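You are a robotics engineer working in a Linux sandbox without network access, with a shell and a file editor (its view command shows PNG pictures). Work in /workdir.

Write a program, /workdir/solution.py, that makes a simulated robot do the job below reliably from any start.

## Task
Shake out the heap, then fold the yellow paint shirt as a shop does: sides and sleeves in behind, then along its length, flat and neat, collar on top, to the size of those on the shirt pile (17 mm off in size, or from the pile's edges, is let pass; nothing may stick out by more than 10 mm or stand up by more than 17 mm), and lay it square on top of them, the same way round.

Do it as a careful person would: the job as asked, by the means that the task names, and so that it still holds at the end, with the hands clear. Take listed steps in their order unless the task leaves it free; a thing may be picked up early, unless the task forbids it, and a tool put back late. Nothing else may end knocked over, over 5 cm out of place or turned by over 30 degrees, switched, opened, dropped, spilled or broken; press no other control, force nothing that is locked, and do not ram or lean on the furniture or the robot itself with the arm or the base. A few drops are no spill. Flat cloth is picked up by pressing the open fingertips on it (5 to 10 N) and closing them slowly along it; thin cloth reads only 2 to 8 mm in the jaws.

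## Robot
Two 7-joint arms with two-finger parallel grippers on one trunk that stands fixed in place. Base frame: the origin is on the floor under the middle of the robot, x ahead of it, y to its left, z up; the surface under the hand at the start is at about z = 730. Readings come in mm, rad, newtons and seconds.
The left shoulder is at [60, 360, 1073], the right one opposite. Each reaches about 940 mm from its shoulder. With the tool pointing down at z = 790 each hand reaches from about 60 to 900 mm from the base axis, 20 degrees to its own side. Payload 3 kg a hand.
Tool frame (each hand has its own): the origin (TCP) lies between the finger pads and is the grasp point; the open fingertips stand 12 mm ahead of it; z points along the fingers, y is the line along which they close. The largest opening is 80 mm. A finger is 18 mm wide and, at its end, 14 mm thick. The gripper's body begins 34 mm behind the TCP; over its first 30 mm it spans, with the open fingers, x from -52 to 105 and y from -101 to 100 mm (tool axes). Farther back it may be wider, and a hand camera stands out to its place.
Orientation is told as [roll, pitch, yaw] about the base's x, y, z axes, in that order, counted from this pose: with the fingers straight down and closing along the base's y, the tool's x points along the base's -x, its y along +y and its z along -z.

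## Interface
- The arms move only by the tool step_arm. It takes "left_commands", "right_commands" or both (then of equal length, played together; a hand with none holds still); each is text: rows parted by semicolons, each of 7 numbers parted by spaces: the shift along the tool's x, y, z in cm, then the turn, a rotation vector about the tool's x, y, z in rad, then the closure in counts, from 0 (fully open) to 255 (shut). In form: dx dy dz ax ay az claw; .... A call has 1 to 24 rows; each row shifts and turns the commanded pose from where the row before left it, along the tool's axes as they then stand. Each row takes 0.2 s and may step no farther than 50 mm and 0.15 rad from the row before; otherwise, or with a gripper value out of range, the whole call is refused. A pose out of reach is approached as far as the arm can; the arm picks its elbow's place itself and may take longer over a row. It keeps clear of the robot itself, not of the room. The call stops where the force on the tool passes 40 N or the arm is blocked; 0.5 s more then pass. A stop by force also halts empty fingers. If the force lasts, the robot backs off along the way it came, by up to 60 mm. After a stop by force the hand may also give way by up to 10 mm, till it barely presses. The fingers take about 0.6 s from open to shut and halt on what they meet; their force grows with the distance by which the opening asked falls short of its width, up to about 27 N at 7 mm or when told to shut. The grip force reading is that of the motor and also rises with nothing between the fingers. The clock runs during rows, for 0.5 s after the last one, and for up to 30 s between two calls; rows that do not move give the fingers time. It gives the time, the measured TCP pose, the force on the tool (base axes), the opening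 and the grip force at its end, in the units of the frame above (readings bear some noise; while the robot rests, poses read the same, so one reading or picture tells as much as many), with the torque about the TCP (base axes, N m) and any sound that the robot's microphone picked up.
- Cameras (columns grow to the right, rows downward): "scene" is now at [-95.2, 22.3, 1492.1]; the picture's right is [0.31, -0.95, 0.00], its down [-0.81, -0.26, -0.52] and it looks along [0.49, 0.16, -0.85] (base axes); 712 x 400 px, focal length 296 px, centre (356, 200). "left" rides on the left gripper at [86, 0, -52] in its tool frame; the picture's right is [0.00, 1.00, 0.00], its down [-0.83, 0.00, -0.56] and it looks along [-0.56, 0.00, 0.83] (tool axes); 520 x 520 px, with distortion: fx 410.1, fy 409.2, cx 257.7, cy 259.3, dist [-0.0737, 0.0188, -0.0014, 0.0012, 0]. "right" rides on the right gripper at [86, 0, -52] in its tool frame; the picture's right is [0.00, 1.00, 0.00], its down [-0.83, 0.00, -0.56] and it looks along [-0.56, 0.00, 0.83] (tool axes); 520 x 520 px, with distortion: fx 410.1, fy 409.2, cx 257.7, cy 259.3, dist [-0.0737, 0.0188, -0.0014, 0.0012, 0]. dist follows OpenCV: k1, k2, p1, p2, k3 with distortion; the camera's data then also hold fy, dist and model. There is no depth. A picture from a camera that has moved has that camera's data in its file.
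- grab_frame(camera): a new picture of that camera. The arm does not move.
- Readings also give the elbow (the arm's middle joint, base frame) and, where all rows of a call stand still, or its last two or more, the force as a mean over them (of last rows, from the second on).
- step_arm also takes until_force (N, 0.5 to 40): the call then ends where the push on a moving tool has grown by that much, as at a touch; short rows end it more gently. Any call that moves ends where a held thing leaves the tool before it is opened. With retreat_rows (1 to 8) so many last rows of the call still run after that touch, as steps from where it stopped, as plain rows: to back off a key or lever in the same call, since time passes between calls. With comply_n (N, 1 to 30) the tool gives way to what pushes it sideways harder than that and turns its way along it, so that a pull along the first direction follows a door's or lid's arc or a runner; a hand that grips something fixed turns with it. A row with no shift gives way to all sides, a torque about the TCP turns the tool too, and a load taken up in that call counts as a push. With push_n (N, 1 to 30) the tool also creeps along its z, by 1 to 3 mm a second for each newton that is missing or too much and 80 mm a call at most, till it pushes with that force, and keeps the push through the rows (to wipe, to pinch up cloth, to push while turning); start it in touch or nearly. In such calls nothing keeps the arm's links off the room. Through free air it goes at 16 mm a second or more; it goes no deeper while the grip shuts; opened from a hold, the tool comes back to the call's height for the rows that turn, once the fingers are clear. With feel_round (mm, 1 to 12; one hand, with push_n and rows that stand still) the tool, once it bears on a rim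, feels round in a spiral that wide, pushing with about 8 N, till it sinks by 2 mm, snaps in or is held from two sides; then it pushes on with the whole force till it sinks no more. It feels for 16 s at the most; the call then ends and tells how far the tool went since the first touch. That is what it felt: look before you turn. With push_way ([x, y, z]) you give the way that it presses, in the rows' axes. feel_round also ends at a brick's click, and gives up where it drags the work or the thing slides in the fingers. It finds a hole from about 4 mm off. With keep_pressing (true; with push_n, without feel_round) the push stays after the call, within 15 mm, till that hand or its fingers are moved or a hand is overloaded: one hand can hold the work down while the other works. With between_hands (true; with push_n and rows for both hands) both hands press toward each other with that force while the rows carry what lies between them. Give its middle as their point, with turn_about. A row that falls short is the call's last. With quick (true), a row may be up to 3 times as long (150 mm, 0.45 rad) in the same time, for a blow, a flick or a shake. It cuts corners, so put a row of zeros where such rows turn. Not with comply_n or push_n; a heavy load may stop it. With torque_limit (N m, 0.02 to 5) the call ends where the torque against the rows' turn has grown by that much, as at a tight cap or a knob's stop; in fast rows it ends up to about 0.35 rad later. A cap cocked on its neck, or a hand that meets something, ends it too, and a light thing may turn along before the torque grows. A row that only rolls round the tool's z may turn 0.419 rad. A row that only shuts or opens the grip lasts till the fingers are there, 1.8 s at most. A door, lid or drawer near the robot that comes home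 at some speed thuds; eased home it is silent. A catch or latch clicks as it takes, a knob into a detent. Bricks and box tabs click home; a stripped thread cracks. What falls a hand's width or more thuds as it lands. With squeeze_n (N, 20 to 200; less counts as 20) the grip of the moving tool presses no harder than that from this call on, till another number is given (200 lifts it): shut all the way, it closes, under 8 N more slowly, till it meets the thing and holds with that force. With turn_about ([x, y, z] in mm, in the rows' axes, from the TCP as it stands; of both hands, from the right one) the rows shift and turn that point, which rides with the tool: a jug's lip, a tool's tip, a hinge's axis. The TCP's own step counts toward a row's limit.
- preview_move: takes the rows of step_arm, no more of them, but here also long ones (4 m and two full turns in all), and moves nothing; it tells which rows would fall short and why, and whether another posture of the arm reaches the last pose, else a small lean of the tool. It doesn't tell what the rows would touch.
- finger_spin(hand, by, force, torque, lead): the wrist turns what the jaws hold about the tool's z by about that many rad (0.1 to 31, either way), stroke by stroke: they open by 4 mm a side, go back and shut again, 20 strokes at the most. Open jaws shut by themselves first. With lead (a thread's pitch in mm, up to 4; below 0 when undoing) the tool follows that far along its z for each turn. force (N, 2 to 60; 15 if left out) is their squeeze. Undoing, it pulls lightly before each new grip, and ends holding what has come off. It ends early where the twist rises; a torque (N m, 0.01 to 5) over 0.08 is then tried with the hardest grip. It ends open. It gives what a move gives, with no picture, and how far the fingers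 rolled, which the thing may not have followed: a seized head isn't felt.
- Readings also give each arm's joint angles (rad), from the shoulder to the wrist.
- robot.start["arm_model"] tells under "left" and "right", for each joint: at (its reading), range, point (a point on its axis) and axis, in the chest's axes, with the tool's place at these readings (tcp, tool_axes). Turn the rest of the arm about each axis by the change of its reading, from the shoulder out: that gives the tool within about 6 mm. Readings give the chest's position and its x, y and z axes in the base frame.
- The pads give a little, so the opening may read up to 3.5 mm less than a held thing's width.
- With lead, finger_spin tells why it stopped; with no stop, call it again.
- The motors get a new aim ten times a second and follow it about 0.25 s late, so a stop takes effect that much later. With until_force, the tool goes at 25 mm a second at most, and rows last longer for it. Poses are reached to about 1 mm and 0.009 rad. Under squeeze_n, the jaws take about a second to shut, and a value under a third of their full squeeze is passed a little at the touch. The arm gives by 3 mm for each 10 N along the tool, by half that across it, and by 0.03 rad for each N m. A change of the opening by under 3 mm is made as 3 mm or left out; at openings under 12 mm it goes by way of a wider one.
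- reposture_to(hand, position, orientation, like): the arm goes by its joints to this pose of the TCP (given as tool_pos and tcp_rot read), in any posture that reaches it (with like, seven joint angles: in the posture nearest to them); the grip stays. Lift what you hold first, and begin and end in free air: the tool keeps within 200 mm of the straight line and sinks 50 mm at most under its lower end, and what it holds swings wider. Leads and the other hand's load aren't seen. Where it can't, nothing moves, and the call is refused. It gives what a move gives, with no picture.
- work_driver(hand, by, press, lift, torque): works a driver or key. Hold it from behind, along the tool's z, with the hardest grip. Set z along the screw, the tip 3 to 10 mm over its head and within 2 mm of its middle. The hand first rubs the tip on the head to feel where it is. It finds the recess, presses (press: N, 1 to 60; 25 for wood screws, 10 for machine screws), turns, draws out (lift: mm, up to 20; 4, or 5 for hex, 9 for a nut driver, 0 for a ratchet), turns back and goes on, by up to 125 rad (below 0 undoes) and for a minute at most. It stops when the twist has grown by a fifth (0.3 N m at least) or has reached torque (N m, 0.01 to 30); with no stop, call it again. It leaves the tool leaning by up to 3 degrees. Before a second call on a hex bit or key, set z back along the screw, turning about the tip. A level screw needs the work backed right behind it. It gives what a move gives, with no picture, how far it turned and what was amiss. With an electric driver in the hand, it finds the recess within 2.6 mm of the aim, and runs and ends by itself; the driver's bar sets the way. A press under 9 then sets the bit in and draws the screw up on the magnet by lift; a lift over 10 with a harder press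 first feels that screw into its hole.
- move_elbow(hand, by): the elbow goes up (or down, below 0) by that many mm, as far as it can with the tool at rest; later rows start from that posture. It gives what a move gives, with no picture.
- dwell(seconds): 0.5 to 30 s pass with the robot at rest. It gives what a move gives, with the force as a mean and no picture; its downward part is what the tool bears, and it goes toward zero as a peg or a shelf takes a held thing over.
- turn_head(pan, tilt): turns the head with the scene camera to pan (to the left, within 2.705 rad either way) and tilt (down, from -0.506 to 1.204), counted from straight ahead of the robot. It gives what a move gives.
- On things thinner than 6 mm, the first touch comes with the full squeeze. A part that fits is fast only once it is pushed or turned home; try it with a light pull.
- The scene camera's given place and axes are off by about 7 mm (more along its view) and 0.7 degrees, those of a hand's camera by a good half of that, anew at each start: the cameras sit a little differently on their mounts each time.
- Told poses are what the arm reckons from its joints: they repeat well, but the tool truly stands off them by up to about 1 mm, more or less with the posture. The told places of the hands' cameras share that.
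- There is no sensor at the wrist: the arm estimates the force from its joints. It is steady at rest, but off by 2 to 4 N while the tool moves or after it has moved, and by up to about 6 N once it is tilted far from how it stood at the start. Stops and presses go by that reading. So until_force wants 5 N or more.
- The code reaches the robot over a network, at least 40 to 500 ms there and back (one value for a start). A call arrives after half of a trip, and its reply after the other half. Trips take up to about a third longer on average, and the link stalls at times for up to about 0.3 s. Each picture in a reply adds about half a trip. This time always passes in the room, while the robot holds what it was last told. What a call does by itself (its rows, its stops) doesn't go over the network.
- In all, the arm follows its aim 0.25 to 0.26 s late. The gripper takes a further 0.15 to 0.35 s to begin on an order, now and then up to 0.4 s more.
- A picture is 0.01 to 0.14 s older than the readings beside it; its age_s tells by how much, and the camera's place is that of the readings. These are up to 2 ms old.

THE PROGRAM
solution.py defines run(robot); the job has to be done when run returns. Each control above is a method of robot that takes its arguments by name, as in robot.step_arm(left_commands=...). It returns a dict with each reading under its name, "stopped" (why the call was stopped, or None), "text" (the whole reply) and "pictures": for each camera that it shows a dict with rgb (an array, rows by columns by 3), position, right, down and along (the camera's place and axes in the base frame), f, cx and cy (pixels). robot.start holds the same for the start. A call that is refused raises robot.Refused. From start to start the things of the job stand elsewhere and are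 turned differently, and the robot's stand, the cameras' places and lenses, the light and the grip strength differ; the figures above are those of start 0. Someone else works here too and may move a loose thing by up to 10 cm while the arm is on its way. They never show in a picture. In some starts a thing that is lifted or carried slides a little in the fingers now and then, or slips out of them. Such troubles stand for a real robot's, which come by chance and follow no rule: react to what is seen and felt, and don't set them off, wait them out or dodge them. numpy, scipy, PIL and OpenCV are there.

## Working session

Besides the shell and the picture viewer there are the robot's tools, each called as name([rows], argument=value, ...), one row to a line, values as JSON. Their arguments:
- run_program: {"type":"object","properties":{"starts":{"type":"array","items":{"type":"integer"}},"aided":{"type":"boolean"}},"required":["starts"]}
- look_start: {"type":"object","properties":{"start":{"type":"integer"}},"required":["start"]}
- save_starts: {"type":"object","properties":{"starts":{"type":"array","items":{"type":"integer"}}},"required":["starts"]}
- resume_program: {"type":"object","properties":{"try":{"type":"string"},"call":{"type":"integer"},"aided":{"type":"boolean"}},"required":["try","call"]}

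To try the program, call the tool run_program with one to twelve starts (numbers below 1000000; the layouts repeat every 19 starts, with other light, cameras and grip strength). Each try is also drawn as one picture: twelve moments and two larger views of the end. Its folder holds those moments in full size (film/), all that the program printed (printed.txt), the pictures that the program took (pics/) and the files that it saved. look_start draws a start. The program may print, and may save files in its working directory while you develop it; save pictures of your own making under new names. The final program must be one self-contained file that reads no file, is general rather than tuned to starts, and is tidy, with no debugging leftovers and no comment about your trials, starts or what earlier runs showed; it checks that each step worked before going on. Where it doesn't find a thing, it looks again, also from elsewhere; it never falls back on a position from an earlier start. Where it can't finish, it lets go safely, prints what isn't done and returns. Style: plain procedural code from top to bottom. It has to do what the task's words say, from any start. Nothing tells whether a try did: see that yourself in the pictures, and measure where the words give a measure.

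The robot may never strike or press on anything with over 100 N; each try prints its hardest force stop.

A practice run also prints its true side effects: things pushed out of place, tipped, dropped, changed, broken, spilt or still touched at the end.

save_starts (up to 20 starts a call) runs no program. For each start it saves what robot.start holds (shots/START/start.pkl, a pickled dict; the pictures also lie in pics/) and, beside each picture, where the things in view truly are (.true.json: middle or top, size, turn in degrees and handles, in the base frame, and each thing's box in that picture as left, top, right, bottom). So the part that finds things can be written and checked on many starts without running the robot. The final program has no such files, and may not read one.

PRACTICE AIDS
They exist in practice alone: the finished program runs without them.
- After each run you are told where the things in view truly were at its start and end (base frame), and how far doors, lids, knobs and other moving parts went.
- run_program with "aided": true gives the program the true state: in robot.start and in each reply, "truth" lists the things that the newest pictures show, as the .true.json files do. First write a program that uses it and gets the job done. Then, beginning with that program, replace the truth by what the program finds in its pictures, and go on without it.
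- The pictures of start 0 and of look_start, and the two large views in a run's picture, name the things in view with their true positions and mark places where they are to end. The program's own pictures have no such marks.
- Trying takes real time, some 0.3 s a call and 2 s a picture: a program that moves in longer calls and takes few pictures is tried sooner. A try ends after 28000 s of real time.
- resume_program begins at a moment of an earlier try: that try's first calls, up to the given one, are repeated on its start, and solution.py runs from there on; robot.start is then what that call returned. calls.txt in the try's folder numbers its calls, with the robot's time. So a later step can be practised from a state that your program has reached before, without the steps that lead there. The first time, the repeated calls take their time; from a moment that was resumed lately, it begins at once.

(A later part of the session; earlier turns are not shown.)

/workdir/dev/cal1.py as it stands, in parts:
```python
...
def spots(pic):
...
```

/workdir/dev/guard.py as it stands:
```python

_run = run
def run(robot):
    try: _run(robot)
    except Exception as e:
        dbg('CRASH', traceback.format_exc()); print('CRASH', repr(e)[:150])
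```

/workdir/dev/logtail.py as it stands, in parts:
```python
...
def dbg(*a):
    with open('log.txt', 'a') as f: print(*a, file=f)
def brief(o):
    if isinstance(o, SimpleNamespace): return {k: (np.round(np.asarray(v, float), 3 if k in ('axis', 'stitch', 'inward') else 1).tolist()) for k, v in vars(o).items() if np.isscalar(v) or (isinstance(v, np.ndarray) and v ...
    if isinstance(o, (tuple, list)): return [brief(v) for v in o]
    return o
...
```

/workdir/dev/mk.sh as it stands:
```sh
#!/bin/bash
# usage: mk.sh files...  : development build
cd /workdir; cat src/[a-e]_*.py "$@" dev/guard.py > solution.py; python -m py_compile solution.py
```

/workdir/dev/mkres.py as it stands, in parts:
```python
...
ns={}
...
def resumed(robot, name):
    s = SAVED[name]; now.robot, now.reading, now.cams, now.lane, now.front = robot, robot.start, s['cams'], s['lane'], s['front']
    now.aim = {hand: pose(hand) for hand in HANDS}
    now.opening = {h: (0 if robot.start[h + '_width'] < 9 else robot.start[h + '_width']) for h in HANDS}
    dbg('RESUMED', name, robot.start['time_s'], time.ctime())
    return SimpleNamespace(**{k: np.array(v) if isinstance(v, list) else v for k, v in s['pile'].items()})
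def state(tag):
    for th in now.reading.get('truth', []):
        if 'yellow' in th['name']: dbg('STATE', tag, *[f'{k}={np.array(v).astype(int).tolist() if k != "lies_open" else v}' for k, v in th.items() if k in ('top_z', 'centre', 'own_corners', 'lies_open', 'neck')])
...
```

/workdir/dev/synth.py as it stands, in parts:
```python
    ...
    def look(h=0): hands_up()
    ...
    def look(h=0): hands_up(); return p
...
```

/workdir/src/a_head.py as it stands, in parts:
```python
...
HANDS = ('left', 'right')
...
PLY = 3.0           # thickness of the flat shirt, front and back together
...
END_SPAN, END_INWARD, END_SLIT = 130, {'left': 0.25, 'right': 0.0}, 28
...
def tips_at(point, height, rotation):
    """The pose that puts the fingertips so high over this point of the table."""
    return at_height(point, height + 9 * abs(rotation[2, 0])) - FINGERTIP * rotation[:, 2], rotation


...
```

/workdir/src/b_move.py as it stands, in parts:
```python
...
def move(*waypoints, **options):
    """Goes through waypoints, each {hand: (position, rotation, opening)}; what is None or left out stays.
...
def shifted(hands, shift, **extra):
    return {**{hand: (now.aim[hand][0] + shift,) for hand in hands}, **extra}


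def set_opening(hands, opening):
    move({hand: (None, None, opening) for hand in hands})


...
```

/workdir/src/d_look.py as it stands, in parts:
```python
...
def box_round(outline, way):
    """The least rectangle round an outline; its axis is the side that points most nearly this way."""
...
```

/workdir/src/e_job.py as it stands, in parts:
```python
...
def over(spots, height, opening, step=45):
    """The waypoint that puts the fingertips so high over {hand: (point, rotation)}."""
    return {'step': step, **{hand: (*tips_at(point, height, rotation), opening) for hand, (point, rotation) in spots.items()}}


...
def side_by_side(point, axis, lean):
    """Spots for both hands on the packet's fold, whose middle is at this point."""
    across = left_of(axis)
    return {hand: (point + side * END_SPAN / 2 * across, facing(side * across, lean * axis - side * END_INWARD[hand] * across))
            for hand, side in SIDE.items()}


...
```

```bash
cd /workdir && cat dev/synth.py dev/fake.py
```

```text
PILES={0:(666,-536,8),1:(656,-439,31),2:(579,-509,-33),3:(726,-529,34),4:(647,-500,13),5:(544,-453,-10),6:(731,-506,9),7:(691,-539,-15),8:(820,-499,11),9:(592,-507,33),10:(583,-479,0),11:(634,-423,19),12:(465,-575,-18),13:(663,-508,20),14:(638,-514,0),15:(812,-539,-23),16:(740,-593,8),17:(507,-568,25),18:(620,-492,0)}
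def syn(poly,sh):
    o=evenly(to_table(sh,*np.array(poly,float).T)); corner=np.array([180.,-460]); patch=np.zeros((840,760),np.uint8); cv2.fillPoly(patch,[(o-corner).astype(np.int32)],1)
    return SimpleNamespace(outline=o,corner=corner,patch=patch,middle=o.mean(0),blots=0)
def dry_job(k,front,tilt=0.0):
    global look, check_unmoved, check_hold, read_shirt, measure_pile, read_pile
    check_unmoved=lambda *a:None; check_hold=lambda *a:None
    now.front=front; end=max(690,front+425)
    a=np.radians(PILES[k][2]); pile=SimpleNamespace(middle=np.array(PILES[k][:2],float),axis=np.array([np.cos(a),np.sin(a)]),length=221,width=181,height=35)
    sh=SimpleNamespace(hem=np.array([end+22.,now.lane]),axis=-np.array([np.cos(tilt),np.sin(tilt)]))
    L=[(0,160),(255,160),(270,205),(318,245),(360,205),(430,55)]; R=[(u,-v) for u,v in L[::-1]]
    def step(n,f,*a):
        dbg('==',n)
        try: return f(*a)
        except Setback as e: dbg('SETBACK',n,e); print('SETBACK',n,e); set_opening(HANDS,30); move(shifted(HANDS,[0,0,60])); hands_up()
    heap=syn([(0,0),(90,-140),(170,-130),(140,40),(40,110),(-5,100)],SimpleNamespace(hem=np.array([front+100.,now.lane+70]),axis=np.array([1.,0])))
    step('r1',lambda:(pinch(heap,tip_spots(heap),50),shake_and_lay(),hands_up()))
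    near=SimpleNamespace(hem=np.array([end-400.,now.lane]),axis=np.array([1.,0])); c=syn(L+R,near)
    hem=lambda s:SimpleNamespace(ends=to_table(s,np.zeros(2),np.array([160,-160])),inward=s.axis)
    step('r2',lambda:(pinch(c,hem_spots(c,hem(near)),38),shake_and_lay(),hands_up()))
    c=syn(L+R,sh)
    step('turn',lambda:(turn_round(c,3.1),hands_up()))
    step('r3',lambda:(pinch(c,hem_spots(c,hem(sh)),38),shake_and_lay(),hands_up()))
    def read_shirt(): hands_up(); return c,None,sh
    def look(h=0): hands_up()
    global fit_body
    def fit_body(c,e): return SimpleNamespace(hem=e.middle,axis=e.inward)
    step('slv',draw_out_sleeves,sh)
    sh=SimpleNamespace(hem=np.array([max(HEM_X,front+410),now.lane]),axis=sh.axis); c=syn(L+R,sh)
    step('s1',lambda:(fold_side(c,sh,'left',np.array([86,92])),hands_up()))
    step('s2',lambda:(fold_side(c,sh,'right',np.array([86,92])),hands_up()))
    c=syn([(0,86),(410,92),(430,55),(430,-55),(410,-92),(0,-86)],sh); p=syn([(215,92),(430,92),(430,-92),(215,-92)],sh)
    def look(h=0): hands_up(); return p
    step('len',fold_length,c,box_round(c.outline,sh.axis),215)
    packet=box_round(p.outline,sh.axis)
    def read_pile(pics,mid): return now.pile
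    berth=step('fetch',fetch_pile,pile,packet) or now.pile; route=[(np.round(r.middle).astype(int).tolist(),round(np.degrees(np.arctan2(r.axis[1],r.axis[0])))) for r in (pile,berth)]+[np.round(berth_misses(berth,packet),1).tolist(),[(round(a),round(b*1e4)) for a,b in plan_route(pile,1,lambda p:berth_misses(p,packet))]]
    step('pick',lambda:(hands_up(),pick_up(p,packet,35)))
    step('lay',lay_on,berth,222)
    step('insp',lambda:(park_left(),pile_pictures(berth.middle)))
    step('ret',return_pile,pile); route.append(np.round(now.pile.middle-pile.middle).tolist())
    step('insp2',pile_pictures,pile.middle)
    return route
import pickle
def chain(model, q):
    R, t = np.eye(3), np.array([0, 0, 1073.0]); P, A = [], []
    for p, a, d in zip(model['point'], model['axis'], np.asarray(q)-model['at']):
        P.append(R@p+t); A.append(R@a); T = turn(np.asarray(a)*d)
        t = t+R@(p-T@p); R = R@T
    P, A = np.array(P), np.array(A); tcp = R@model['tcp']+t
    return tcp, R@np.array(model['tool_axes']).T, np.vstack([np.cross(A, tcp-P).T/1000, A.T]), P
def ik(model,q,p,R,n=8):
    q=np.array(q,float); lim=np.array(model['range'])
    for _ in range(n):
        t,Q,J,P=chain(model,q); e=np.concatenate([(p-t)/1000,Rotation.from_matrix(R@Q.T).as_rotvec()])
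        if np.linalg.norm(e)<2e-4: break
        dq=J.T@np.linalg.solve(J@J.T+1e-4*np.eye(6),e); dq*=min(1,0.15/abs(dq).max()); q=np.clip(q+dq,lim[:,0],lim[:,1])
    t,Q,J,P=chain(model,q)
    return q,np.linalg.norm(p-t),Rotation.from_matrix(R@Q.T).magnitude(),P
def parts(model,q):
    t,Q,J,P=chain(model,q); A=J[3:].T; u=np.linspace(0,1,17)[:,None]
    seg=lambda a,b:a+(b-a)*u
    return np.vstack([seg(P[1],P[2]),P[3],seg(P[4]+A[4]*384*np.sign(A[4]@(P[3]-P[4])),P[4]),seg(P[5],P[6])[::4],seg(P[6]-Q[:,2]*110,t-Q[:,2]*60)[::2]]),np.vstack([seg(t-Q[:,2]*70+Q[:,1]*70,t-Q[:,2]*70-Q[:,1]*70)[::4],t-Q[:,2]*60+Q[:,0]*86])
def gap(M,ql,qr):
    (a,ha),(b,hb)=parts(M['left'],ql),parts(M['right'],qr); d=lambda x,y:np.linalg.norm(x[:,None]-y,axis=2).min()
    return min(d(a,b),d(a,hb),d(ha,b),d(ha,hb)+70)
class Fake:
    class Refused(Exception): pass
    def __init__(s,k):
        s.start=pickle.load(open(f'/workdir/shots/{k}/start.pkl','rb'))
        s.M={h:{k:np.array(v) for k,v in m.items()} for h,m in s.start['arm_model'].items()}
        s.q={h:np.array(s.start[h+'_joint angles']) for h in HANDS}; s.cmd={h:chain(s.M[h],s.q[h])[:2] for h in HANDS}; s.w={h:80 for h in HANDS}; s.t=0; s.trace=[]; s.verbose=True
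    def reply(s,text=''):
        r={'stopped':None,'text':text,'time_s':s.t}
        for h in HANDS:
            t,Q,J,P=chain(s.M[h],s.q[h]); r[h+'_tool_pos']=t; r[h+'_tcp_rot']=Rotation.from_matrix(Q@FINGERS_DOWN).as_euler('xyz'); r[h+'_force']=[0,0,8 if t[2]<760 else 0]; r[h+'_width']=max(s.w[h],4); r[h+'_joint angles']=s.q[h]; r[h+'_elbow']=P[3]
        return r
    def step_arm(s,**k):
        info=''; n=0; short=False; Qs={h:[] for h in HANDS}
        for h in HANDS:
            if h+'_commands' not in k: continue
            rows=[np.array(r.split(),float) for r in k[h+'_commands'].split(';')]; n=len(rows); assert n<=24
            worst=0; ey=[]; marg=9; dqm=0
            for r in rows:
                m=3 if k.get('quick') else 1
                assert np.linalg.norm(r[:3])<=5*m and np.linalg.norm(r[3:6])<=0.15*m and 0<=r[6]<=255,r
                p,R=s.cmd[h]; q0=s.q[h]
                for f in (1/3,2/3,1): s.q[h],e,a,P=ik(s.M[h],s.q[h],p+R@r[:3]*10*f,R@turn(r[3:6]*f))
                s.cmd[h]=p+R@r[:3]*10,R@turn(r[3:6]); s.w[h]=80*(1-r[6]/255); worst=max(worst,e+a*200); ey.append(P[3]); Qs[h].append(s.q[h]); dqm=max(dqm,abs(s.q[h]-q0).max())
                lim=s.M[h]['range']; marg=min(marg,np.minimum(s.q[h]-lim[:,0],lim[:,1]-s.q[h]).min())
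            if e>12: s.cmd[h]=chain(s.M[h],s.q[h])[:2]; short=True
            ey=np.array(ey); s.trace.append((h,worst,ey[:,1].max(),marg,999))
            info+=f" | {h[0]} {np.round(s.cmd[h][0]).astype(int)} err{worst:.0f} ey{ey[:,1].min():.0f}..{ey[:,1].max():.0f} ex{ey[:,0].min():.0f} m{marg:.2f} dq{dqm:.2f} q{np.round(s.q[h],1)}"
        s.t+=0.2*n+0.7
        g=min(gap(s.M,*[Qs[h][i] if Qs[h] else s.q[h] for h in HANDS]) for i in range(n)); info=f'gap{g:.0f}'+info; s.trace[-1]=(*s.trace[-1][:4],g)
        if s.verbose: print(f'{s.t:5.1f}',info)
        return s.reply('out of reach' if short else '')
    def reposture_to(s,hand,position,orientation,like):
        R=Rotation.from_euler('xyz',orientation).as_matrix()@FINGERS_DOWN
        s.q[hand]=ik(s.M[hand],like,np.array(position),R,100)[0]; s.cmd[hand]=np.array(position),R
        if s.verbose: print('   reposture',hand,np.round(s.q[hand],2))
        return s.reply()
    def __getattr__(s,n): return lambda **k: s.reply()
def begin(k,lane=-50):
    r=Fake(k); now.robot=r; now.reading=r.reply(); now.aim={h:pose(h) for h in HANDS}; now.opening={h:80 for h in HANDS}; now.lane=lane; return r
```

View /workdir/start0/pics/000_scene.png

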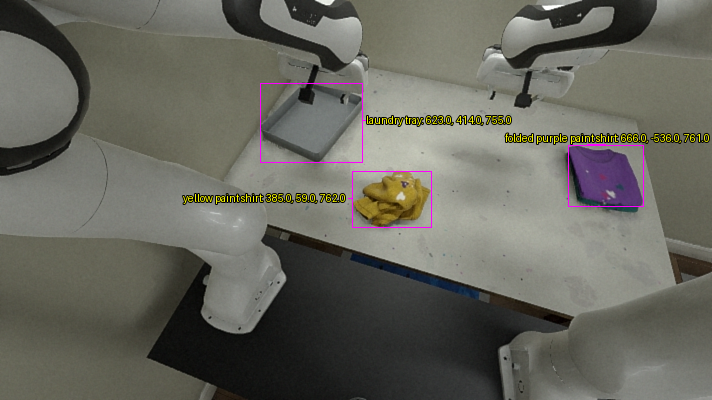

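```bash
cd /workdir && cat dev/stage.py; python dev/stage.py /tmp/s.png 017 0.8 fold_sides,fold_length,inspect 38 39 41 42 46 50; cat /tmp/tr.py
```

```text
"""usage: stage.py out run scale which starts... ; which = comma list of log stage names; top view of the last picture taken in each"""
import sys,re
exec(open('/workdir/dev/looks.py').read().split("if __name__")[0])
out,run,scale,which=sys.argv[1],sys.argv[2],float(sys.argv[3]),sys.argv[4].split(','); cols=[]
for s in sys.argv[5:]:
    d=f'/workdir/runs/{run}_start{s}'; last=None; got={}
    for l in open(d+'/log.txt'):
        if l.startswith('KEEP'): last=f'{d}/{int(l.split()[1]):02d}_{l.split()[2]}.pkl'
        if l.startswith('RES ') and l.split()[1] in which: got.setdefault(l.split()[1],[]).append(last)
    col=[]
    for w in which:
        size={'inspect':(330,300),'fold_length':(330,300),'fold_sides':(500,300)}.get(w,(500,560))
        if w not in got: im=np.zeros((size[0],size[1],3),np.uint8)
        else:
            D=pickle.load(open(got[w][0],'rb'))
            if w=='inspect': im=top(D[0],D[2],D[3],size,k=1)
            else: c=ns['map_cloth'](D[0],D[2],D[3]); im=top(D[0],(c.outline.min(0)+c.outline.max(0))/2,D[3],size,k=0)
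        im=cv2.resize(im,None,fx=scale,fy=scale,interpolation=cv2.INTER_AREA); cv2.putText(im,s,(3,14),0,0.5,(255,0,0),1); col.append(im)
    W=max(c.shape[1] for c in col); cols.append(np.vstack([np.pad(c,((0,0),(0,W-c.shape[1]),(0,0))) for c in col]))
Image.fromarray(np.hstack(cols)).save(out)
import sys,re
L=open(sys.argv[1]).read().split('\n'); on=False; last=''
for l in L:
    if l.startswith('== '+sys.argv[2]): on=True
    if len(sys.argv)>3 and l.startswith('== '+sys.argv[3]): break
    if not on: continue
    if l.startswith('['): head=l.split()[0]+' '+l.split()[1]+' '+l.split()[-1][-22:]; pos=''
    elif l.startswith(('     l ','     r ')): pos+=' '+l[5]+str([round(v) for v in eval(l[7:l.index(']')+1])]).replace(' ','')+re.search(r'F (\[.*?\]) w (\S+)',l).expand(r'F\1w\2').replace(' ','')
    elif l.startswith('     T') and pos: print(head,pos,l[6:].replace(' ','').replace('own_corners=',' ').replace('lies_open=',' o').replace('neck=',' ').replace('top_z=','z')); pos=''
    elif l.startswith('     !'): print(l[:140])
```

View /tmp/s.png

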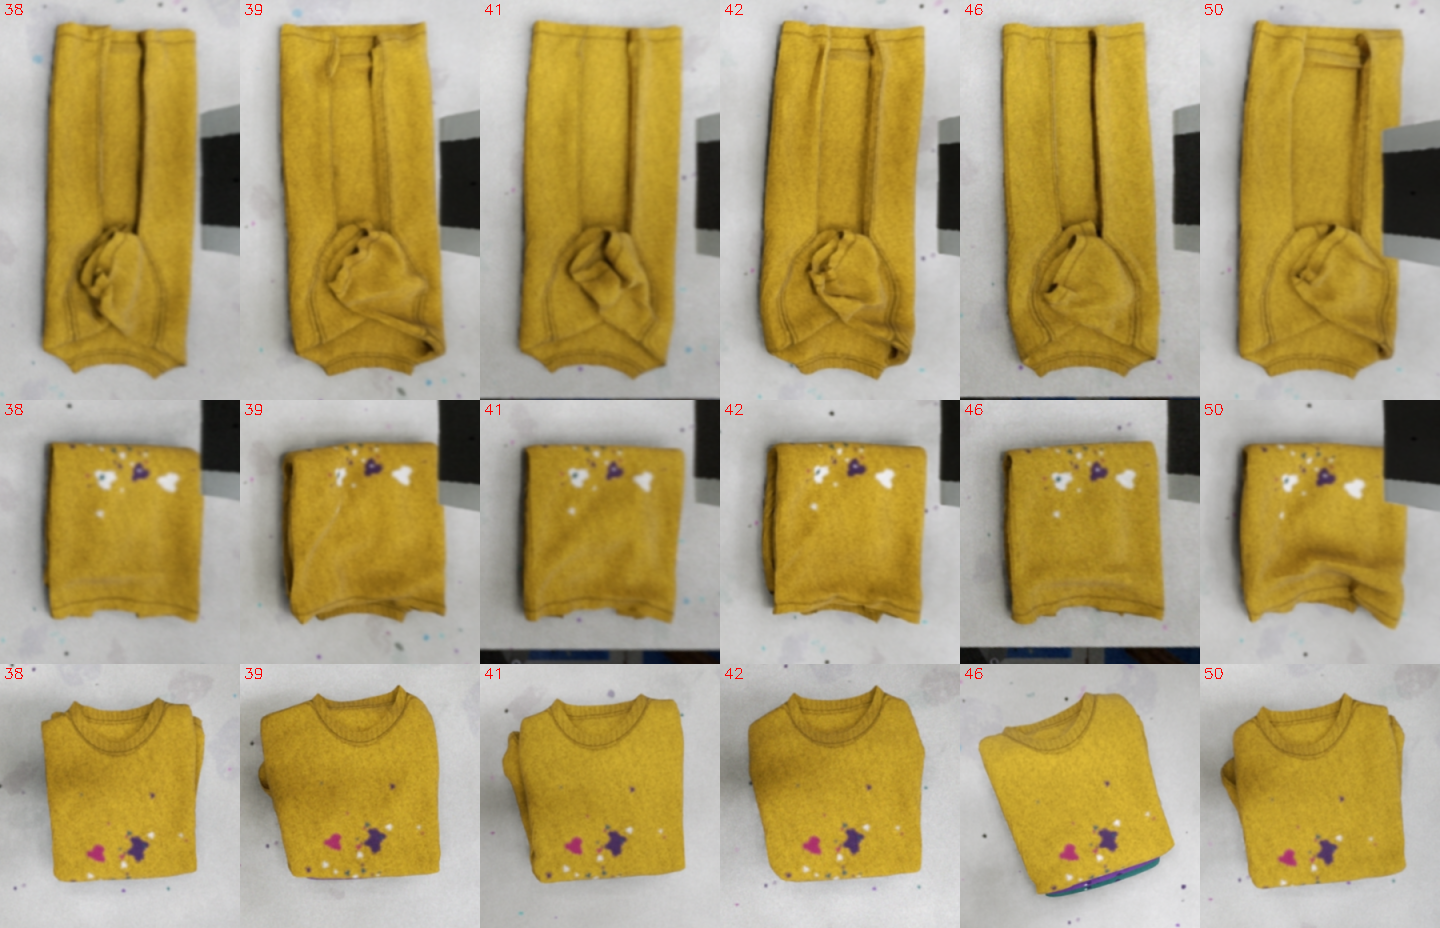

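```bash
cd /workdir && cat dev/mkres.py dev/res8.py dev/looks.py; grep -n "^== \|^RES \(fold\|read_pile\|fetch\|inspect\)" runs/017_start41/log.txt | cut -c1-220; python - <<E
import json,glob
for k in (0,1,3,15):
    for f in glob.glob(f'/workdir/shots/{k}/pics/*scene*.true.json')[:1]:
        d=json.load(open(f)); print(k, json.dumps(d)[:900])
E
```

```text
"""prints dev code that restores the calibration and pile of earlier tries; keyed by the joint readings at resume"""
import sys,pickle,glob,numpy as np
ns={}
exec(''.join(open(f).read() for f in sorted(glob.glob('/workdir/src/[a-e]_*.py'))),ns)
out={}
for d in sys.argv[1:]:
    pics,truth,mid,z=pickle.load(open(f'/workdir/runs/{d}/01_look.pkl','rb')); cams={}
    for h,p in zip(('left','right'),pics):
        t,R=p['tool']; cams[h]=[np.round(R.T@(p['position']-t),2).tolist()]+[np.round(R.T@p[k],5).tolist() for k in ('right','down','along')]
    ns['survey'](ns['map_cloth'](pics,mid,z))
    pp=pickle.load(open(sorted(glob.glob(f'/workdir/runs/{d}/*_pile.pkl'))[0],'rb')); pile=ns['read_pile'](pp[0],pp[2])
    tray=[t for t in pp[1] if 'purple' in t['name']][0]
    out[d]=dict(cams=cams,front=float(ns['now'].front),lane=ns['now'].lane,pile={k:np.asarray(v).tolist() for k,v in vars(pile).items()})
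print('SAVED =',out)
print('''
def picture_from(camera, reply=None):
    picture = (reply or call('grab_frame', camera=camera))['pictures'][camera]
    if camera not in HANDS: return picture
    t, R = pose(camera); c = np.array(now.cams[camera]) @ R.T
    return {**picture, 'tool': (t, R), 'opening': now.reading[camera + '_width'], 'position': t + c[0], 'right': c[1], 'down': c[2], 'along': c[3]}
def resumed(robot, name):
    s = SAVED[name]; now.robot, now.reading, now.cams, now.lane, now.front = robot, robot.start, s['cams'], s['lane'], s['front']
    now.aim = {hand: pose(hand) for hand in HANDS}
    now.opening = {h: (0 if robot.start[h + '_width'] < 9 else robot.start[h + '_width']) for h in HANDS}
    dbg('RESUMED', name, robot.start['time_s'], time.ctime())
    return SimpleNamespace(**{k: np.array(v) if isinstance(v, list) else v for k, v in s['pile'].items()})
def state(tag):
    for th in now.reading.get('truth', []):
        if 'yellow' in th['name']: dbg('STATE', tag, *[f'{k}={np.array(v).astype(int).tolist() if k != "lies_open" else v}' for k, v in th.items() if k in ('top_z', 'centre', 'own_corners', 'lies_open', 'neck')])
def graze(tag, hand, target, way, far=230, height=95):
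    """a low view of target, looking along way"""
    way = np.array(way, float); R = facing(-way, 0.55 * way)
    cam = at_height(np.array(target) - far * way, height + 45)
    move({hand: (at_height(now.aim[hand][0], max(150, now.aim[hand][0][2] - TABLE)),)}, {hand: (cam - R @ CAMERA_AT + [0, 0, 60], R, 80)}, {hand: (cam - R @ CAMERA_AT,)})
    snap(tag, [hand]); move(shifted([hand], np.array([0, 0, 100])))
''')
SAVED = {'008_start25': {'cams': {'left': [[89.76, -4.98, -54.23], [-0.00062, 1.0, -0.00344], [-0.82714, -0.00238, -0.56195], [-0.56196, 0.00256, 0.82713]], 'right': [[90.14, -1.17, -54.08], [-0.00063, 1.00001, 7e-05], [-0.82324, -0.00047, -0.56774], [-0.56764, -0.00042, 0.82325]]}, 'front': 250.0, 'lane': -60.0, 'pile': {'middle': [729.6893310546875, -508.1351013183594], 'axis': [0.9863939237544378, 0.16439898777159279], 'length': 220.62344360351562, 'width': 180.0168914794922, 'height': 35.0}}, '008_start30': {'cams': {'left': [[87.98, -1.12, -55.71], [-0.00148, 1.0, 3e-05], [-0.82778, -0.00117, -0.56104], [-0.56103, -0.00084, 0.82779]], 'right': [[88.96, -2.63, -50.96], [0.00759, 0.99993, -0.00963], [-0.82859, 0.00087, -0.5598], [-0.55975, 0.0123, 0.82854]]}, 'front': 199.0, 'lane': 10.0, 'pile': {'middle': [632.10205078125, -425.85589599609375], 'axis': [0.9444967940796583, 0.32852063249246266], 'length': 221.1354522705078, 'width': 181.79510498046875, 'height': 35.0}}, '008_start31': {'cams': {'left': [[88.61, -2.62, -53.51], [0.00074, 1.0, -0.00356], [-0.83174, -0.00141, -0.55507], [-0.55507, 0.00341, 0.83173]], 'right': [[82.46, -2.64, -51.94], [0.00391, 1.0, 0.00294], [-0.82825, 0.0049, -0.56028], [-0.56028, -0.00026, 0.82827]]}, 'front': 202.0, 'lane': -60.0, 'pile': {'middle': [464.9053955078125, -575.432373046875], 'axis': [0.9557790044704236, -0.2940858626549838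], 'length': 219.90272521972656, 'width': 180.1276092529297, 'height': 35.0}}}

def picture_from(camera, reply=None):
    picture = (reply or call('grab_frame', camera=camera))['pictures'][camera]
    if camera not in HANDS: return picture
    t, R = pose(camera); c = np.array(now.cams[camera]) @ R.T
    return {**picture, 'tool': (t, R), 'opening': now.reading[camera + '_width'], 'position': t + c[0], 'right': c[1], 'down': c[2], 'along': c[3]}
def resumed(robot, name):
    s = SAVED[name]; now.robot, now.reading, now.cams, now.lane, now.front = robot, robot.start, s['cams'], s['lane'], s['front']
    now.aim = {hand: pose(hand) for hand in HANDS}
    now.opening = {h: (0 if robot.start[h + '_width'] < 9 else robot.start[h + '_width']) for h in HANDS}
    dbg('RESUMED', name, robot.start['time_s'], time.ctime())
    return SimpleNamespace(**{k: np.array(v) if isinstance(v, list) else v for k, v in s['pile'].items()})
def state(tag):
    for th in now.reading.get('truth', []):
        if 'yellow' in th['name']: dbg('STATE', tag, *[f'{k}={np.array(v).astype(int).tolist() if k != "lies_open" else v}' for k, v in th.items() if k in ('top_z', 'centre', 'own_corners', 'lies_open', 'neck')])
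def graze(tag, hand, target, way, far=230, height=95):
    """a low view of target, looking along way"""
    way = np.array(way, float); R = facing(-way, 0.55 * way)
    cam = at_height(np.array(target) - far * way, height + 45)
    move({hand: (at_height(now.aim[hand][0], max(150, now.aim[hand][0][2] - TABLE)),)}, {hand: (cam - R @ CAMERA_AT + [0, 0, 60], R, 80)}, {hand: (cam - R @ CAMERA_AT,)})
    snap(tag, [hand]); move(shifted([hand], np.array([0, 0, 100])))

"""usage: looks.py out run starts... : one row of top views per start"""
import pickle,glob,sys,cv2,numpy as np
from PIL import Image
ns={}
exec(''.join(open(f).read() for f in sorted(glob.glob('/workdir/src/[a-e]_*.py'))),ns)
def top(pics,mid,z,size=(560,520),k=None):
    corner=np.round(np.subtract(mid,np.divide(size,2)))
    m=[ns['from_above'](p,corner,size,z) for p in pics]
    if k is not None: c=m[k][0]
    else:
        w=[s[...,None]*1.0 for _,s in m]; c=sum(a*b for (a,_),b in zip(m,w))/np.maximum(sum(w),1e-3)
    return np.ascontiguousarray(np.rot90(np.clip(c*205,0,255).astype(np.uint8)[::-1],1))
if __name__=='__main__':
    out,run,scale,first=sys.argv[1],sys.argv[2],float(sys.argv[3]),int(sys.argv[4]); rows=[]
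    for s in sys.argv[5:]:
        row=[]
        fs=sorted(glob.glob(f'/workdir/runs/{run}_start{s}/[0-9]*.pkl'))
        for f in fs[first:]:
            d=pickle.load(open(f,'rb'))
            if 'look' in f:
                c=ns['map_cloth'](d[0],d[2],d[3]); im=top(d[0],c.middle if c else d[2],733,k=0)
            else: im=top(d[0],d[2],775,k=0)
            im=cv2.resize(im,None,fx=scale,fy=scale,interpolation=cv2.INTER_AREA)
            cv2.putText(im,f'{s}:{f[-11:-4]}',(3,14),0,0.5,(0,0,255),1); row.append(im)
        if row: rows.append(np.hstack(row))
    W=max(r.shape[1] for r in rows)
    Image.fromarray(np.vstack([np.pad(r,((0,0),(0,W-r.shape[1]),(0,0))) for r in rows])).save(out)
63:RES read_pile {'middle': [725.6, -532.3], 'axis': [0.83, 0.557], 'length': 221.5, 'width': 181.5, 'height': 33.0}
64:== spread_out 20
260:== draw_out_sleeves 70
303:== fold_sides 80
304:== fold_side 80
350:RES fold_side None
373:== fold_side 94
419:RES fold_side None
442:RES fold_sides [{'middle': [549.4, -47.4], 'axis': [-0.999, 0.043], 'length': 438.8, 'width': 193.3}]
444:== fold_length 108
496:RES fold_length [{'middle': [448.9, -47.8], 'axis': [-1.0, 0.023], 'length': 217.4, 'width': 193.0}]
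518:RES read_pile {'middle': [725.9, -533.0], 'axis': [0.816, 0.579], 'length': 221.6, 'width': 179.4, 'height': 36.0}
519:== fetch_pile 128
524:== plan_route 129
529:== push_pile 129
559:RES read_pile {'middle': [604.3, -262.9], 'axis': [0.997, 0.081], 'length': 220.5, 'width': 181.0, 'height': 36.0}
560:RES fetch_pile {'middle': [604.3, -262.9], 'axis': [0.997, 0.081], 'length': 220.5, 'width': 181.0, 'height': 36.0}
572:== pick_up 139
601:== lay_on 146
626:== inspect 151
641:RES inspect [10.9 -5.6 26.4 13.1]
645:== return_pile 155
662:== plan_route 159
667:== push_pile 159
0 {"time_s": 0.0, "things": [{"name": "yellow paint shirt", "centre": [385.0, 59.0, 762.0], "corners": [[486.0, 7.0, 734.0], [337.0, 176.0, 738.0], [287.0, 103.0, 732.0], [456.0, -41.0, 734.0]], "top_z": 841.0, "own_corners": [[464.0, 63.0, 731.0], [392.0, 54.0, 731.0], [336.0, 157.0, 731.0], [440.0, -18.0, 731.0]], "lies_open": 0.2, "neck": [301.0, 81.0, 735.0], "box": [352, 171, 431, 227]}, {"name": "laundry tray", "centre": [623.0, 414.0, 755.0], "size": [310.0, 240.0, 50.0], "yaw": -12.0, "tilt": 0, "foot_top_z": [730.0, 780.0], "box": [260, 83, 362, 162]}, {"name": "folded purple paint shirt", "centre": [666.0, -536.0, 761.0], "size": [189.0, 229.0, 21.0], "yaw": -82.0, "tilt": 0, "foot_top_z": [751.0, 772.0], "box": [568, 145, 643, 206]}]}
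1 {"time_s": 0.0, "things": [{"name": "yellow paint shirt", "centre": [441.0, 77.0, 762.0], "corners": [[539.0, 33.0, 732.0], [370.0, 177.0, 734.0], [340.0, 128.0, 734.0], [489.0, -40.0, 738.0]], "top_z": 841.0, "own_corners": [[362.0, 73.0, 731.0], [434.0, 82.0, 731.0], [490.0, -21.0, 731.0], [386.0, 154.0, 731.0]], "lies_open": 0.2, "neck": [525.0, 55.0, 735.0], "box": [334, 176, 396, 226]}, {"name": "laundry tray", "centre": [647.0, 418.0, 755.0], "size": [310.0, 240.0, 50.0], "yaw": -15.0, "tilt": 0, "foot_top_z": [730.0, 780.0], "box": [248, 126, 334, 187]}]}
3 {"time_s": 0.0, "things": [{"name": "yellow paint shirt", "centre": [485.0, 9.0, 762.0], "corners": [[586.0, -42.0, 734.0], [437.0, 126.0, 738.0], [387.0, 53.0, 732.0], [556.0, -91.0, 734.0]], "top_z": 841.0, "own_corners": [[564.0, 13.0, 731.0], [492.0, 4.0, 731.0], [436.0, 107.0, 731.0], [540.0, -68.0, 731.0]], "lies_open": 0.2, "neck": [401.0, 31.0, 735.0], "box": [296, 166, 355, 220]}, {"name": "laundry tray", "centre": [727.0, 397.0, 755.0], "size": [310.0, 240.0, 50.0], "yaw": 5.0, "tilt": 0, "foot_top_z": [730.0, 780.0], "box": [184, 118, 259, 190]}, {"name": "folded purple paint shirt", "centre": [726.0, -529.0, 761.0], "size": [189.0, 229.0, 21.0], "yaw": -56.0, "tilt": 0, "foot_top_z": [751.0, 772.0], "box": [425, 111, 489, 153]}, {"name": "folded teal paint shirt", "centre": [728.0, -540.0, 740.0], "size": [189.0, 229.0, 21.0], "yaw": -59.0, "tilt": 0, "foot_top_z": [728.0, 75
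15 {"time_s": 0.0, "things": [{"name": "yellow paint shirt", "centre": [541.0, 27.0, 762.0], "corners": [[639.0, -17.0, 732.0], [470.0, 127.0, 734.0], [440.0, 78.0, 734.0], [589.0, -90.0, 738.0]], "top_z": 841.0, "own_corners": [[462.0, 22.0, 731.0], [534.0, 31.0, 731.0], [590.0, -71.0, 731.0], [486.0, 104.0, 731.0]], "lies_open": 0.2, "neck": [625.0, 5.0, 735.0], "box": [338, 172, 409, 229]}]}
```

```bash
cd /workdir && sed -n 444,500p runs/017_start41/log.txt | cut -c1-200; python /tmp/tr.py runs/017_start41/log.txt pick_up inspect | cut -c1-260; sed -n 118,126p runs/017_start41/calls.txt | cut -c1-150
```

```text
== fold_length 108
[109] t=211.6 real=902 step_arm  fold_length>pinch>pinch
     l [763.6, 13.3, 853.0] aim [763.2  12.5 854.3] F [1.6, -0.1, 0.3] w 37.9 q [ 0.   1.1  0.6  1.2 -0.2  0.9 -1.2] ey 303.2
     r [755.8, -123.2, 853.1] aim [ 756.7 -123.1  853.2] F [-0.7, -1.6, -0.5] w 37.9 q [-0.4  1.1  1.   1.4 -0.8  1.  -0.8] ey -407.2
     T top_z=771 own_corners=[[762, -26, 746], [757, -84, 751], [454, -31, 750], [444, -79, 738]] lies_open=0.54 neck=[341, -41, 732]
[110] t=211.6 real=904 grab_frame left pinch>check_unmoved>picture_from
     T top_z=771 own_corners=[[762, -26, 746], [757, -84, 751], [454, -31, 750], [444, -79, 738]] lies_open=0.54 neck=[341, -41, 732]
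[111] t=211.6 real=906 grab_frame right pinch>check_unmoved>picture_from
     T top_z=771 own_corners=[[762, -26, 746], [757, -84, 751], [454, -31, 750], [444, -79, 738]] lies_open=0.54 neck=[341, -41, 732]
[112] t=214.1 real=912 step_arm  pinch>pinch>attempt
     l [764.9, 13.6, 748.6] aim [763.2  12.5 747. ] F [0.3, 0.5, 3.0] w 38.1 q [ 0.1  1.3  0.5  1.1 -0.2  0.8 -1.2] ey 291.1
     r [756.8, -122.7, 747.7] aim [ 756.7 -123.1  745.9] F [-0.8, 0.1, 2.7] w 37.9 q [-0.3  1.3  0.9  1.3 -0.9  0.9 -0.8] ey -393.2
     T top_z=771 own_corners=[[762, -25, 746], [757, -86, 751], [454, -31, 750], [444, -79, 738]] lies_open=0.54 neck=[341, -41, 732]
[113] t=215.0 real=917 step_arm  fold_length>pinch>pinch
     l [764.5, 13.5, 748.3] aim [763.2  12.5 745.3] F [1.3, 1.1, 4.8] w 37.9 q [ 0.1  1.3  0.5  1.1 -0.2  0.8 -1.2] ey 291.1
     r [756.8, -122.7, 747.7] aim [ 756.7 -123.1  745.9] F [-0.8, 0.1, 2.7] w 37.9 q [-0.3  1.3  0.9  1.3 -0.9  0.9 -0.8] ey -393.2
     T top_z=771 own_corners=[[762, -25, 746], [757, -86, 751], [454, -31, 750], [444, -79, 738]] lies_open=0.54 neck=[341, -41, 732]
[114] t=216.3 real=926 step_arm  pinch>attempt>set_opening
     l [765.0, 13.1, 748.6] aim [763.2  12.5 745.3] F [0.1, -0.5, 5.9] w 3.6 q [ 0.1  1.3  0.5  1.1 -0.2  0.8 -1.2] ey 290.0
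     r [757.1, -122.6, 747.6] aim [ 756.7 -123.1  745.9] F [-0.9, 0.1, 3.1] w 3.4 q [-0.3  1.3  0.9  1.3 -0.9  0.9 -0.8] ey -393.2
     T top_z=771 own_corners=[[770, -11, 755], [768, -88, 751], [467, -33, 749], [459, -83, 738]] lies_open=0.54 neck=[354, -47, 732]
[115] t=220.3 real=960 step_arm  _run_code>fold_length>turn_over
     l [377.5, 24.5, 790.5] aim [377.3  25.1 790.2] F [-1.6, -1.3, 0.4] w 3.1 q [ 0.7  0.4  0.1  2.5 -1.8  0.4  0.9] ey 234.0
     r [371.4, -104.9, 790.2] aim [ 372.5 -104.9  790.2] F [-0.4, 0.4, -2.9] w 3.2 q [-0.4  0.5  1.   2.7 -2.   0.8  0.9] ey -370.8
     T top_z=797 own_corners=[[375, -2, 791], [353, -77, 778], [464, -31, 744], [458, -84, 737]] lies_open=0.26 neck=[354, -47, 732]
[116] t=221.7 real=972 step_arm  fold_length>let_go>set_opening
     l [377.9, 24.7, 790.0] aim [377.3  25.1 790.2] F [-1.4, -1.0, 1.3] w 40.0 q [ 0.7  0.4  0.1  2.5 -1.8  0.4  0.9] ey 233.9
     r [372.3, -105.5, 789.5] aim [ 372.5 -104.9  790.2] F [-0.4, -0.1, -3.2] w 40.2 q [-0.4  0.5  1.   2.7 -2.   0.8  0.9] ey -371.0
     T top_z=788 own_corners=[[351, -3, 757], [345, -80, 748], [464, -31, 745], [458, -84, 737]] lies_open=0.26 neck=[354, -47, 732]
[117] t=223.3 real=984 step_arm  fold_length>let_go
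     l [353.2, 25.5, 869.4] aim [352.3  26.1 870.2] F [-0.9, -0.6, 1.4] w 40.0 q [ 0.7  0.1  0.2  2.6 -1.5  0.4  0.6] ey 283.0
     r [347.8, -104.3, 869.7] aim [ 347.5 -103.8  870.2] F [0.7, -0.5, -1.2] w 40.2 q [-0.6 -0.2  1.3  2.8 -1.5  0.2  0.7] ey -270.9
     T top_z=769 own_corners=[[344, 4, 739], [346, -80, 734], [464, -31, 745], [457, -84, 737]] lies_open=0.27 neck=[354, -47, 732]
[118] t=226.3 real=988 reposture_to  look>hands_up>unwind
     l [353.1, 25.2, 869.5] aim [352.6  25.9 870. ] F [-1.2, -1.8, 1.0] w 40.0 q [ 0.7  0.1  0.2  2.6 -1.5  0.4  0.6] ey 283.0
     r [560.2, -249.7, 1150.1] aim [ 347.6 -103.9  870.1] F [-0.2, -1.3, -0.7] w 40.2 q [-1.4  0.5  1.9  2.  -0.6  1.5 -0.9] ey -460.8
     T top_z=769 own_corners=[[344, 4, 739], [346, -80, 734], [464, -31, 745], [457, -84, 737]] lies_open=0.27 neck=[354, -47, 732]
[119] t=229.4 real=992 reposture_to  look>hands_up>unwind
     l [560.3, 149.9, 1149.5] aim [352.6  25.9 870. ] F [-0.8, -0.4, -0.8] w 40.0 q [ 0.5  0.   0.   1.8 -0.2  1.4 -1. ] ey 321.0
     r [560.4, -249.6, 1150.1] aim [ 560.2 -249.7 1150.1] F [-0.2, -1.0, -0.6] w 40.2 q [-1.4  0.5  1.9  2.  -0.6  1.5 -0.9] ey -460.0
     T top_z=769 own_corners=[[344, 4, 739], [346, -80, 734], [464, -31, 745], [457, -84, 737]] lies_open=0.27 neck=[354, -47, 732]
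[120] t=231.0 real=993 step_arm  look>hands_up>set_opening
     l [560.4, 149.9, 1149.5] aim [ 560.3  149.9 1149.5] F [-0.7, -0.5, -0.2] w 0.0 q [ 0.5  0.   0.   1.8 -0.2  1.4 -1. ] ey 321.0
     r [560.4, -249.6, 1150.1] aim [ 560.2 -249.7 1150.1] F [-0.3, -1.1, -0.7] w 0.0 q [-1.4  0.5  1.9  2.  -0.6  1.5 -0.9] ey -460.0
     T top_z=769 own_corners=[[344, 4, 739], [346, -80, 734], [464, -31, 745], [457, -84, 737]] lies_open=0.27 neck=[354, -47, 732]
[121] t=231.0 real=995 grab_frame left fold_length>look>picture_from
     T top_z=769 own_corners=[[344, 4, 739], [346, -80, 734], [464, -31, 745], [457, -84, 737]] lies_open=0.27 neck=[354, -47, 732]
[122] t=231.0 real=997 grab_frame right fold_length>look>picture_from
     T top_z=769 own_corners=[[344, 4, 739], [346, -80, 734], [464, -31, 745], [457, -84, 737]] lies_open=0.27 neck=[354, -47, 732]
KEEP 10 look
RES map_cloth {'corner': [180.0, -470.0], 'level': 739.0, 'whole': 1.0, 'area': 39835.0, 'blots': 1714.0, 'middle': [452.7, -47.2]}
RES box_round {'middle': [448.9, -47.8], 'axis': [-1.0, 0.023], 'length': 217.4, 'width': 193.0}
RES fold_length [{'middle': [448.9, -47.8], 'axis': [-1.0, 0.023], 'length': 217.4, 'width': 193.0}]
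STATE fold_length {'name': 'yellow paint shirt', 'centre': [460.0, -47.0, 743.0], 'corners': [[552.0, 46.0, 746.0], [345.0, 48.0, 751.0], [342.0, -124.0, 746.0], [553.0, -143.0, 749.0]], 'top_z': 769.
[123] t=232.9 real=998 turn_head  _run_code>measure_pile>spot_pile
     l [560.4, 149.9, 1149.6] aim [ 560.3  149.9 1149.5] F [-0.5, -0.9, -0.3] w 0.0 q [ 0.5  0.   0.   1.8 -0.2  1.4 -1. ] ey 321.0
     r [560.4, -249.6, 1150.1] aim [ 560.3 -249.7 1150.1] F [-0.3, -1.1, -0.6] w 0.0 q [-1.4  0.5  1.9  2.  -0.6  1.5 -0.9] ey -460.0
[140] t=267.4 pick_up>pinch>pinch  l[552,18,855]F[0.8,-1.3,0.3]w47.7 r[549,-115,853]F[-0.7,-0.1,-1.0]w48.2 z769 [[344,4,739],[346,-80,734],[464,-31,745],[457,-84,737]] o0.27 [354,-47,732]
[143] t=270.0 pinch>pinch>attempt  l[552,18,754]F[0.0,-1.3,2.8]w47.9 r[548,-115,752]F[-1.6,0.2,2.0]w48.2 z766 [[345,5,739],[347,-80,734],[464,-31,744],[458,-84,737]] o0.26 [355,-47,732]
[144] t=270.9 pick_up>pinch>pinch  l[552,18,753]F[0.1,-1.4,4.9]w47.9 r[548,-115,750]F[-1.5,0.3,4.6]w48.3 z765 [[346,5,739],[347,-80,734],[465,-31,744],[458,-84,737]] o0.26 [355,-47,732]
[145] t=272.8 ch>attempt>set_opening  l[552,17,753]F[0.2,-1.1,5.0]w6.2 r[548,-114,751]F[-0.2,0.2,5.5]w9.0 z765 [[363,10,738],[362,-81,735],[476,-31,742],[469,-85,737]] o0.26 [368,-49,732]
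[146] t=276.3 _run_code>pick_up  l[400,20,1010]F[0.8,-1.8,0.6]w5.5 r[396,-112,1008]F[-0.9,-0.1,-2.6]w7.8 z1015 [[384,35,802],[388,-108,800],[396,-30,895],[406,-85,891]] o0.09 [410,-57,793]
[147] t=280.6 _run_code>lay_on  l[724,-184,1018]F[0.4,-2.3,1.3]w5.5 r[732,-317,1016]F[-0.6,-0.4,-3.2]w7.6 z1023 [[724,-169,810],[743,-316,807],[735,-236,902],[750,-289,895]] o0.09 [761,-259,804]
[148] t=285.6 _run_code>lay_on  l[512,-203,803]F[0.5,-1.8,2.5]w5.5 r[521,-335,799]F[-0.4,0.6,-2.2]w7.7 z805 [[686,-151,767],[708,-325,780],[616,-247,788],[637,-299,786]] o0.29 [718,-262,773]
[149] t=287.0 lay_on>set_opening  l[512,-203,803]F[0.5,-1.8,1.0]w27.4 r[521,-335,799]F[-0.7,0.1,-2.6]w27.7 z805 [[687,-151,767],[709,-325,778],[617,-247,788],[638,-299,786]] o0.3 [719,-263,772]
[150] t=290.6 _run_code>lay_on  l[452,-209,897]F[2.9,0.2,0.5]w27.4 r[463,-340,894]F[-1.5,-0.1,-0.8]w27.7 z805 [[687,-151,767],[709,-325,778],[617,-247,788],[638,-299,786]] o0.31 [719,-263,772]
[151] t=293.9 _code>park_left>unwind  l[500,260,1130]F[0.3,-0.7,0.1]w27.4 r[463,-340,894]F[-0.7,-1.0,-1.3]w27.7 z805 [[687,-151,767],[709,-325,778],[617,-247,788],[638,-299,786]] o0.31 [719,-263,772]
118 226.3 s reposture_to
119 229.4 s reposture_to
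120 231.0 s step_arm
121 231.2 s grab_frame
122 231.5 s grab_frame
123 232.9 s turn_head
124 233.1 s grab_frame
125 236.1 s step_arm
126 236.3 s grab_frame
```

```bash
cd /workdir && python dev/mkres.py 017_start41 017_start38 017_start42 > dev/res17.py && cat > dev/x5.py <<'E'
def pinch_lean(spots, opening, lean):
    """outer finger on the table"""
    def at(width, extra=0.0, step=5):
        return over(spots, lean * (width / 2 + 14) - extra, width, step)
    move(over(spots, 110, opening))
    move(over(spots, 40, opening), over(spots, 22, opening, 18), at(opening, 2.5))
    state('pressed')
    move(at(opening - 16, 2.5), at(opening - 16, 2.5), {h: (tips_at(p, lean * 20 - 2.5, R)[0], R, 0) for h, (p, R) in spots.items()})
    set_opening(HANDS, 0)
    state('shut')
def report(tag):
    cloth = look(3 * PLY); dbg('RESULT', tag, brief(box_round(cloth.outline, np.array([1., 0])))); state(tag); return cloth
def run(robot):
    pile = resumed(robot, '017_start41')
    cloth = look(3 * PLY); packet = box_round(cloth.outline, np.array([1., 0])); axis = packet.axis
    BITE, OPEN, LEAN = 36, 48, 0.25
    hang = packet.length - BITE
    end = packet.middle - axis * (packet.length / 2 - BITE + OPEN / 2)
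    def both(point, lean): return side_by_side(point, axis, lean)
    globals()['END_SPAN'] = 126; END_INWARD['left'] = 0.0
    dbg('== exp')
    pinch_lean(both(end, LEAN), OPEN, LEAN)
    move(*[over(both(end + axis * hang * (1 - np.cos(a)), LEAN - 0.35 * a), 10 + hang * np.sin(a), 0) for a in np.linspace(0, 1.3, 11)[1:]],
         over(both(end + axis * hang * 0.8, -0.3), hang + 80, 0, 25))
    state('hang')
    start = end + axis * hang * 0.8; goal = start + axis * (hang + 15)
    move(over(both(start, -0.4), hang + 15, 0, 15), over(both(goal - 25 * axis, -0.45), 41, 0, 20), over(both(goal, -0.45), 23, 0, 12))
    set_opening(HANDS, 28)
    move(shifted(HANDS, [*(50 * axis), 0], step=12), over(both(goal + 60 * axis, 0), 110, 28))
    report('D')
E
dev/mk.sh dev/logtail.py dev/res17.py dev/x5.py
```

```text
Traceback (most recent call last):
  File "/workdir/dev/mkres.py", line 10, in <module>
    ns['survey'](ns['map_cloth'](pics,mid,z))
    ~~~~~~~~~~~~^^^^^^^^^^^^^^^^^^^^^^^^^^^^^
TypeError: survey() missing 1 required positional argument: 'pile'
cat: dev/x5.py: No such file or directory
```

resume_program(try="017_start41", call=122, aided=true)

```text
start 41: the program ran to its end; ended at 232 s after 0 calls; force stops 0; side effects: none; picture: runs/019_start41/film.png
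truly, at the start (base frame, mm): yellow paint shirt middle [485.0, 9.0, 762.0], its own corners (two of the hem, then the upper outer ends) [[564.0, 13.0, 731.0], [492.0, 4.0, 731.0], [436.0, 107.0, 731.0], [540.0, -68.0, 731.0]], the middle of its top edge [401.0, 31.0, 735.0], 20% lying open; laundry tray middle [727.0, 397.0, 755.0], turned 5.0 degrees
truly, at the end (base frame, mm): yellow paint shirt middle [460.0, -47.0, 743.0], its own corners (two of the hem, then the upper outer ends) [[344.0, 4.0, 739.0], [346.0, -80.0, 734.0], [464.0, -31.0, 745.0], [457.0, -84.0, 737.0]], the middle of its top edge [354.0, -47.0, 732.0], 27% lying open
CRASH KeyError('left')
```

```bash
cd /workdir && python - <<'E'
s=open('dev/mkres.py').read()
s=s.replace("    ns['survey'](ns['map_cloth'](pics,mid,z))\n","")
s=s.replace("    tray=[t for t in pp[1] if 'purple' in t['name']][0]\n","    ns['now'].lane=-40; ns['survey'](ns['map_cloth'](pics,mid,z),pile)\n")
open('dev/mkres.py','w').write(s)
E
python dev/mkres.py 017_start41 017_start38 017_start42 > dev/res17.py; head -c 300 dev/res17.py; cat > dev/x5.py <<'E'
def pinch_lean(spots, opening, lean):
    """outer finger on the table"""
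    def at(width, extra=0.0, step=5):
        return over(spots, lean * (width / 2 + 14) - extra, width, step)
    move(over(spots, 110, opening))
    move(over(spots, 40, opening), over(spots, 22, opening, 18), at(opening, 2.5))
    state('pressed')
    move(at(opening - 16, 2.5), at(opening - 16, 2.5), {h: (tips_at(p, lean * 20 - 2.5, R)[0], R, 0) for h, (p, R) in spots.items()})
    set_opening(HANDS, 0)
    state('shut')
def report(tag):
    cloth = look(3 * PLY); dbg('RESULT', tag, brief(box_round(cloth.outline, np.array([1., 0])))); state(tag); return cloth
def run(robot):
    pile = resumed(robot, '017_start41')
    cloth = look(3 * PLY); packet = box_round(cloth.outline, np.array([1., 0])); axis = packet.axis
    BITE, OPEN, LEAN = 36, 48, 0.25
    hang = packet.length - BITE
    end = packet.middle - axis * (packet.length / 2 - BITE + OPEN / 2)
    def both(point, lean): return side_by_side(point, axis, lean)
    globals()['END_SPAN'] = 126; END_INWARD['left'] = 0.0
    dbg('== exp')
    pinch_lean(both(end, LEAN), OPEN, LEAN)
    move(*[over(both(end + axis * hang * (1 - np.cos(a)), LEAN - 0.35 * a), 10 + hang * np.sin(a), 0) for a in np.linspace(0, 1.3, 11)[1:]],
         over(both(end + axis * hang * 0.8, -0.3), hang + 80, 0, 25))
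    state('hang')
    start = end + axis * hang * 0.8; goal = start + axis * (hang + 15)
    move(over(both(start, -0.4), hang + 15, 0, 15), over(both(goal - 25 * axis, -0.45), 41, 0, 20), over(both(goal, -0.45), 23, 0, 12))
    set_opening(HANDS, 28)
    move(shifted(HANDS, [*(50 * axis), 0], step=12), over(both(goal + 60 * axis, 0), 110, 28))
    report('D')
E
dev/mk.sh dev/logtail.py dev/res17.py dev/x5.py
```

```text
SAVED = {'017_start41': {'cams': {'left': [[85.64, -1.42, -48.63], [-0.00414, 0.99999, -0.00201], [-0.82488, -0.00456, -0.56527], [-0.56528, -0.00074, 0.82489]], 'right': [[88.46, -2.21, -55.76], [0.00878, 0.99996, 0.00061], [-0.82337, 0.00746, -0.56733], [-0.56732, 0.00449, 0.82341]]}, 'front': 300
```

resume_program(try="017_start41", call=122, aided=true)

```text
start 41: the program ran to its end; ended at 242 s after 7 calls; force stops 1, the hardest at 40 N; side effects: shirt is still touched; picture: runs/020_start41/film.png
truly, at the start (base frame, mm): yellow paint shirt middle [485.0, 9.0, 762.0], its own corners (two of the hem, then the upper outer ends) [[564.0, 13.0, 731.0], [492.0, 4.0, 731.0], [436.0, 107.0, 731.0], [540.0, -68.0, 731.0]], the middle of its top edge [401.0, 31.0, 735.0], 20% lying open; laundry tray middle [727.0, 397.0, 755.0], turned 5.0 degrees
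truly, at the end (base frame, mm): yellow paint shirt middle [455.0, -48.0, 742.0], its own corners (two of the hem, then the upper outer ends) [[342.0, 2.0, 735.0], [341.0, -82.0, 733.0], [460.0, -31.0, 743.0], [454.0, -85.0, 737.0]], the middle of its top edge [353.0, -48.0, 732.0], 28% lying open
CRASH Setback('stopped in row 3 (right hand): the force on the tool passed its limit at 40 N (the readings are from after the stop); the commanded pose is n
```

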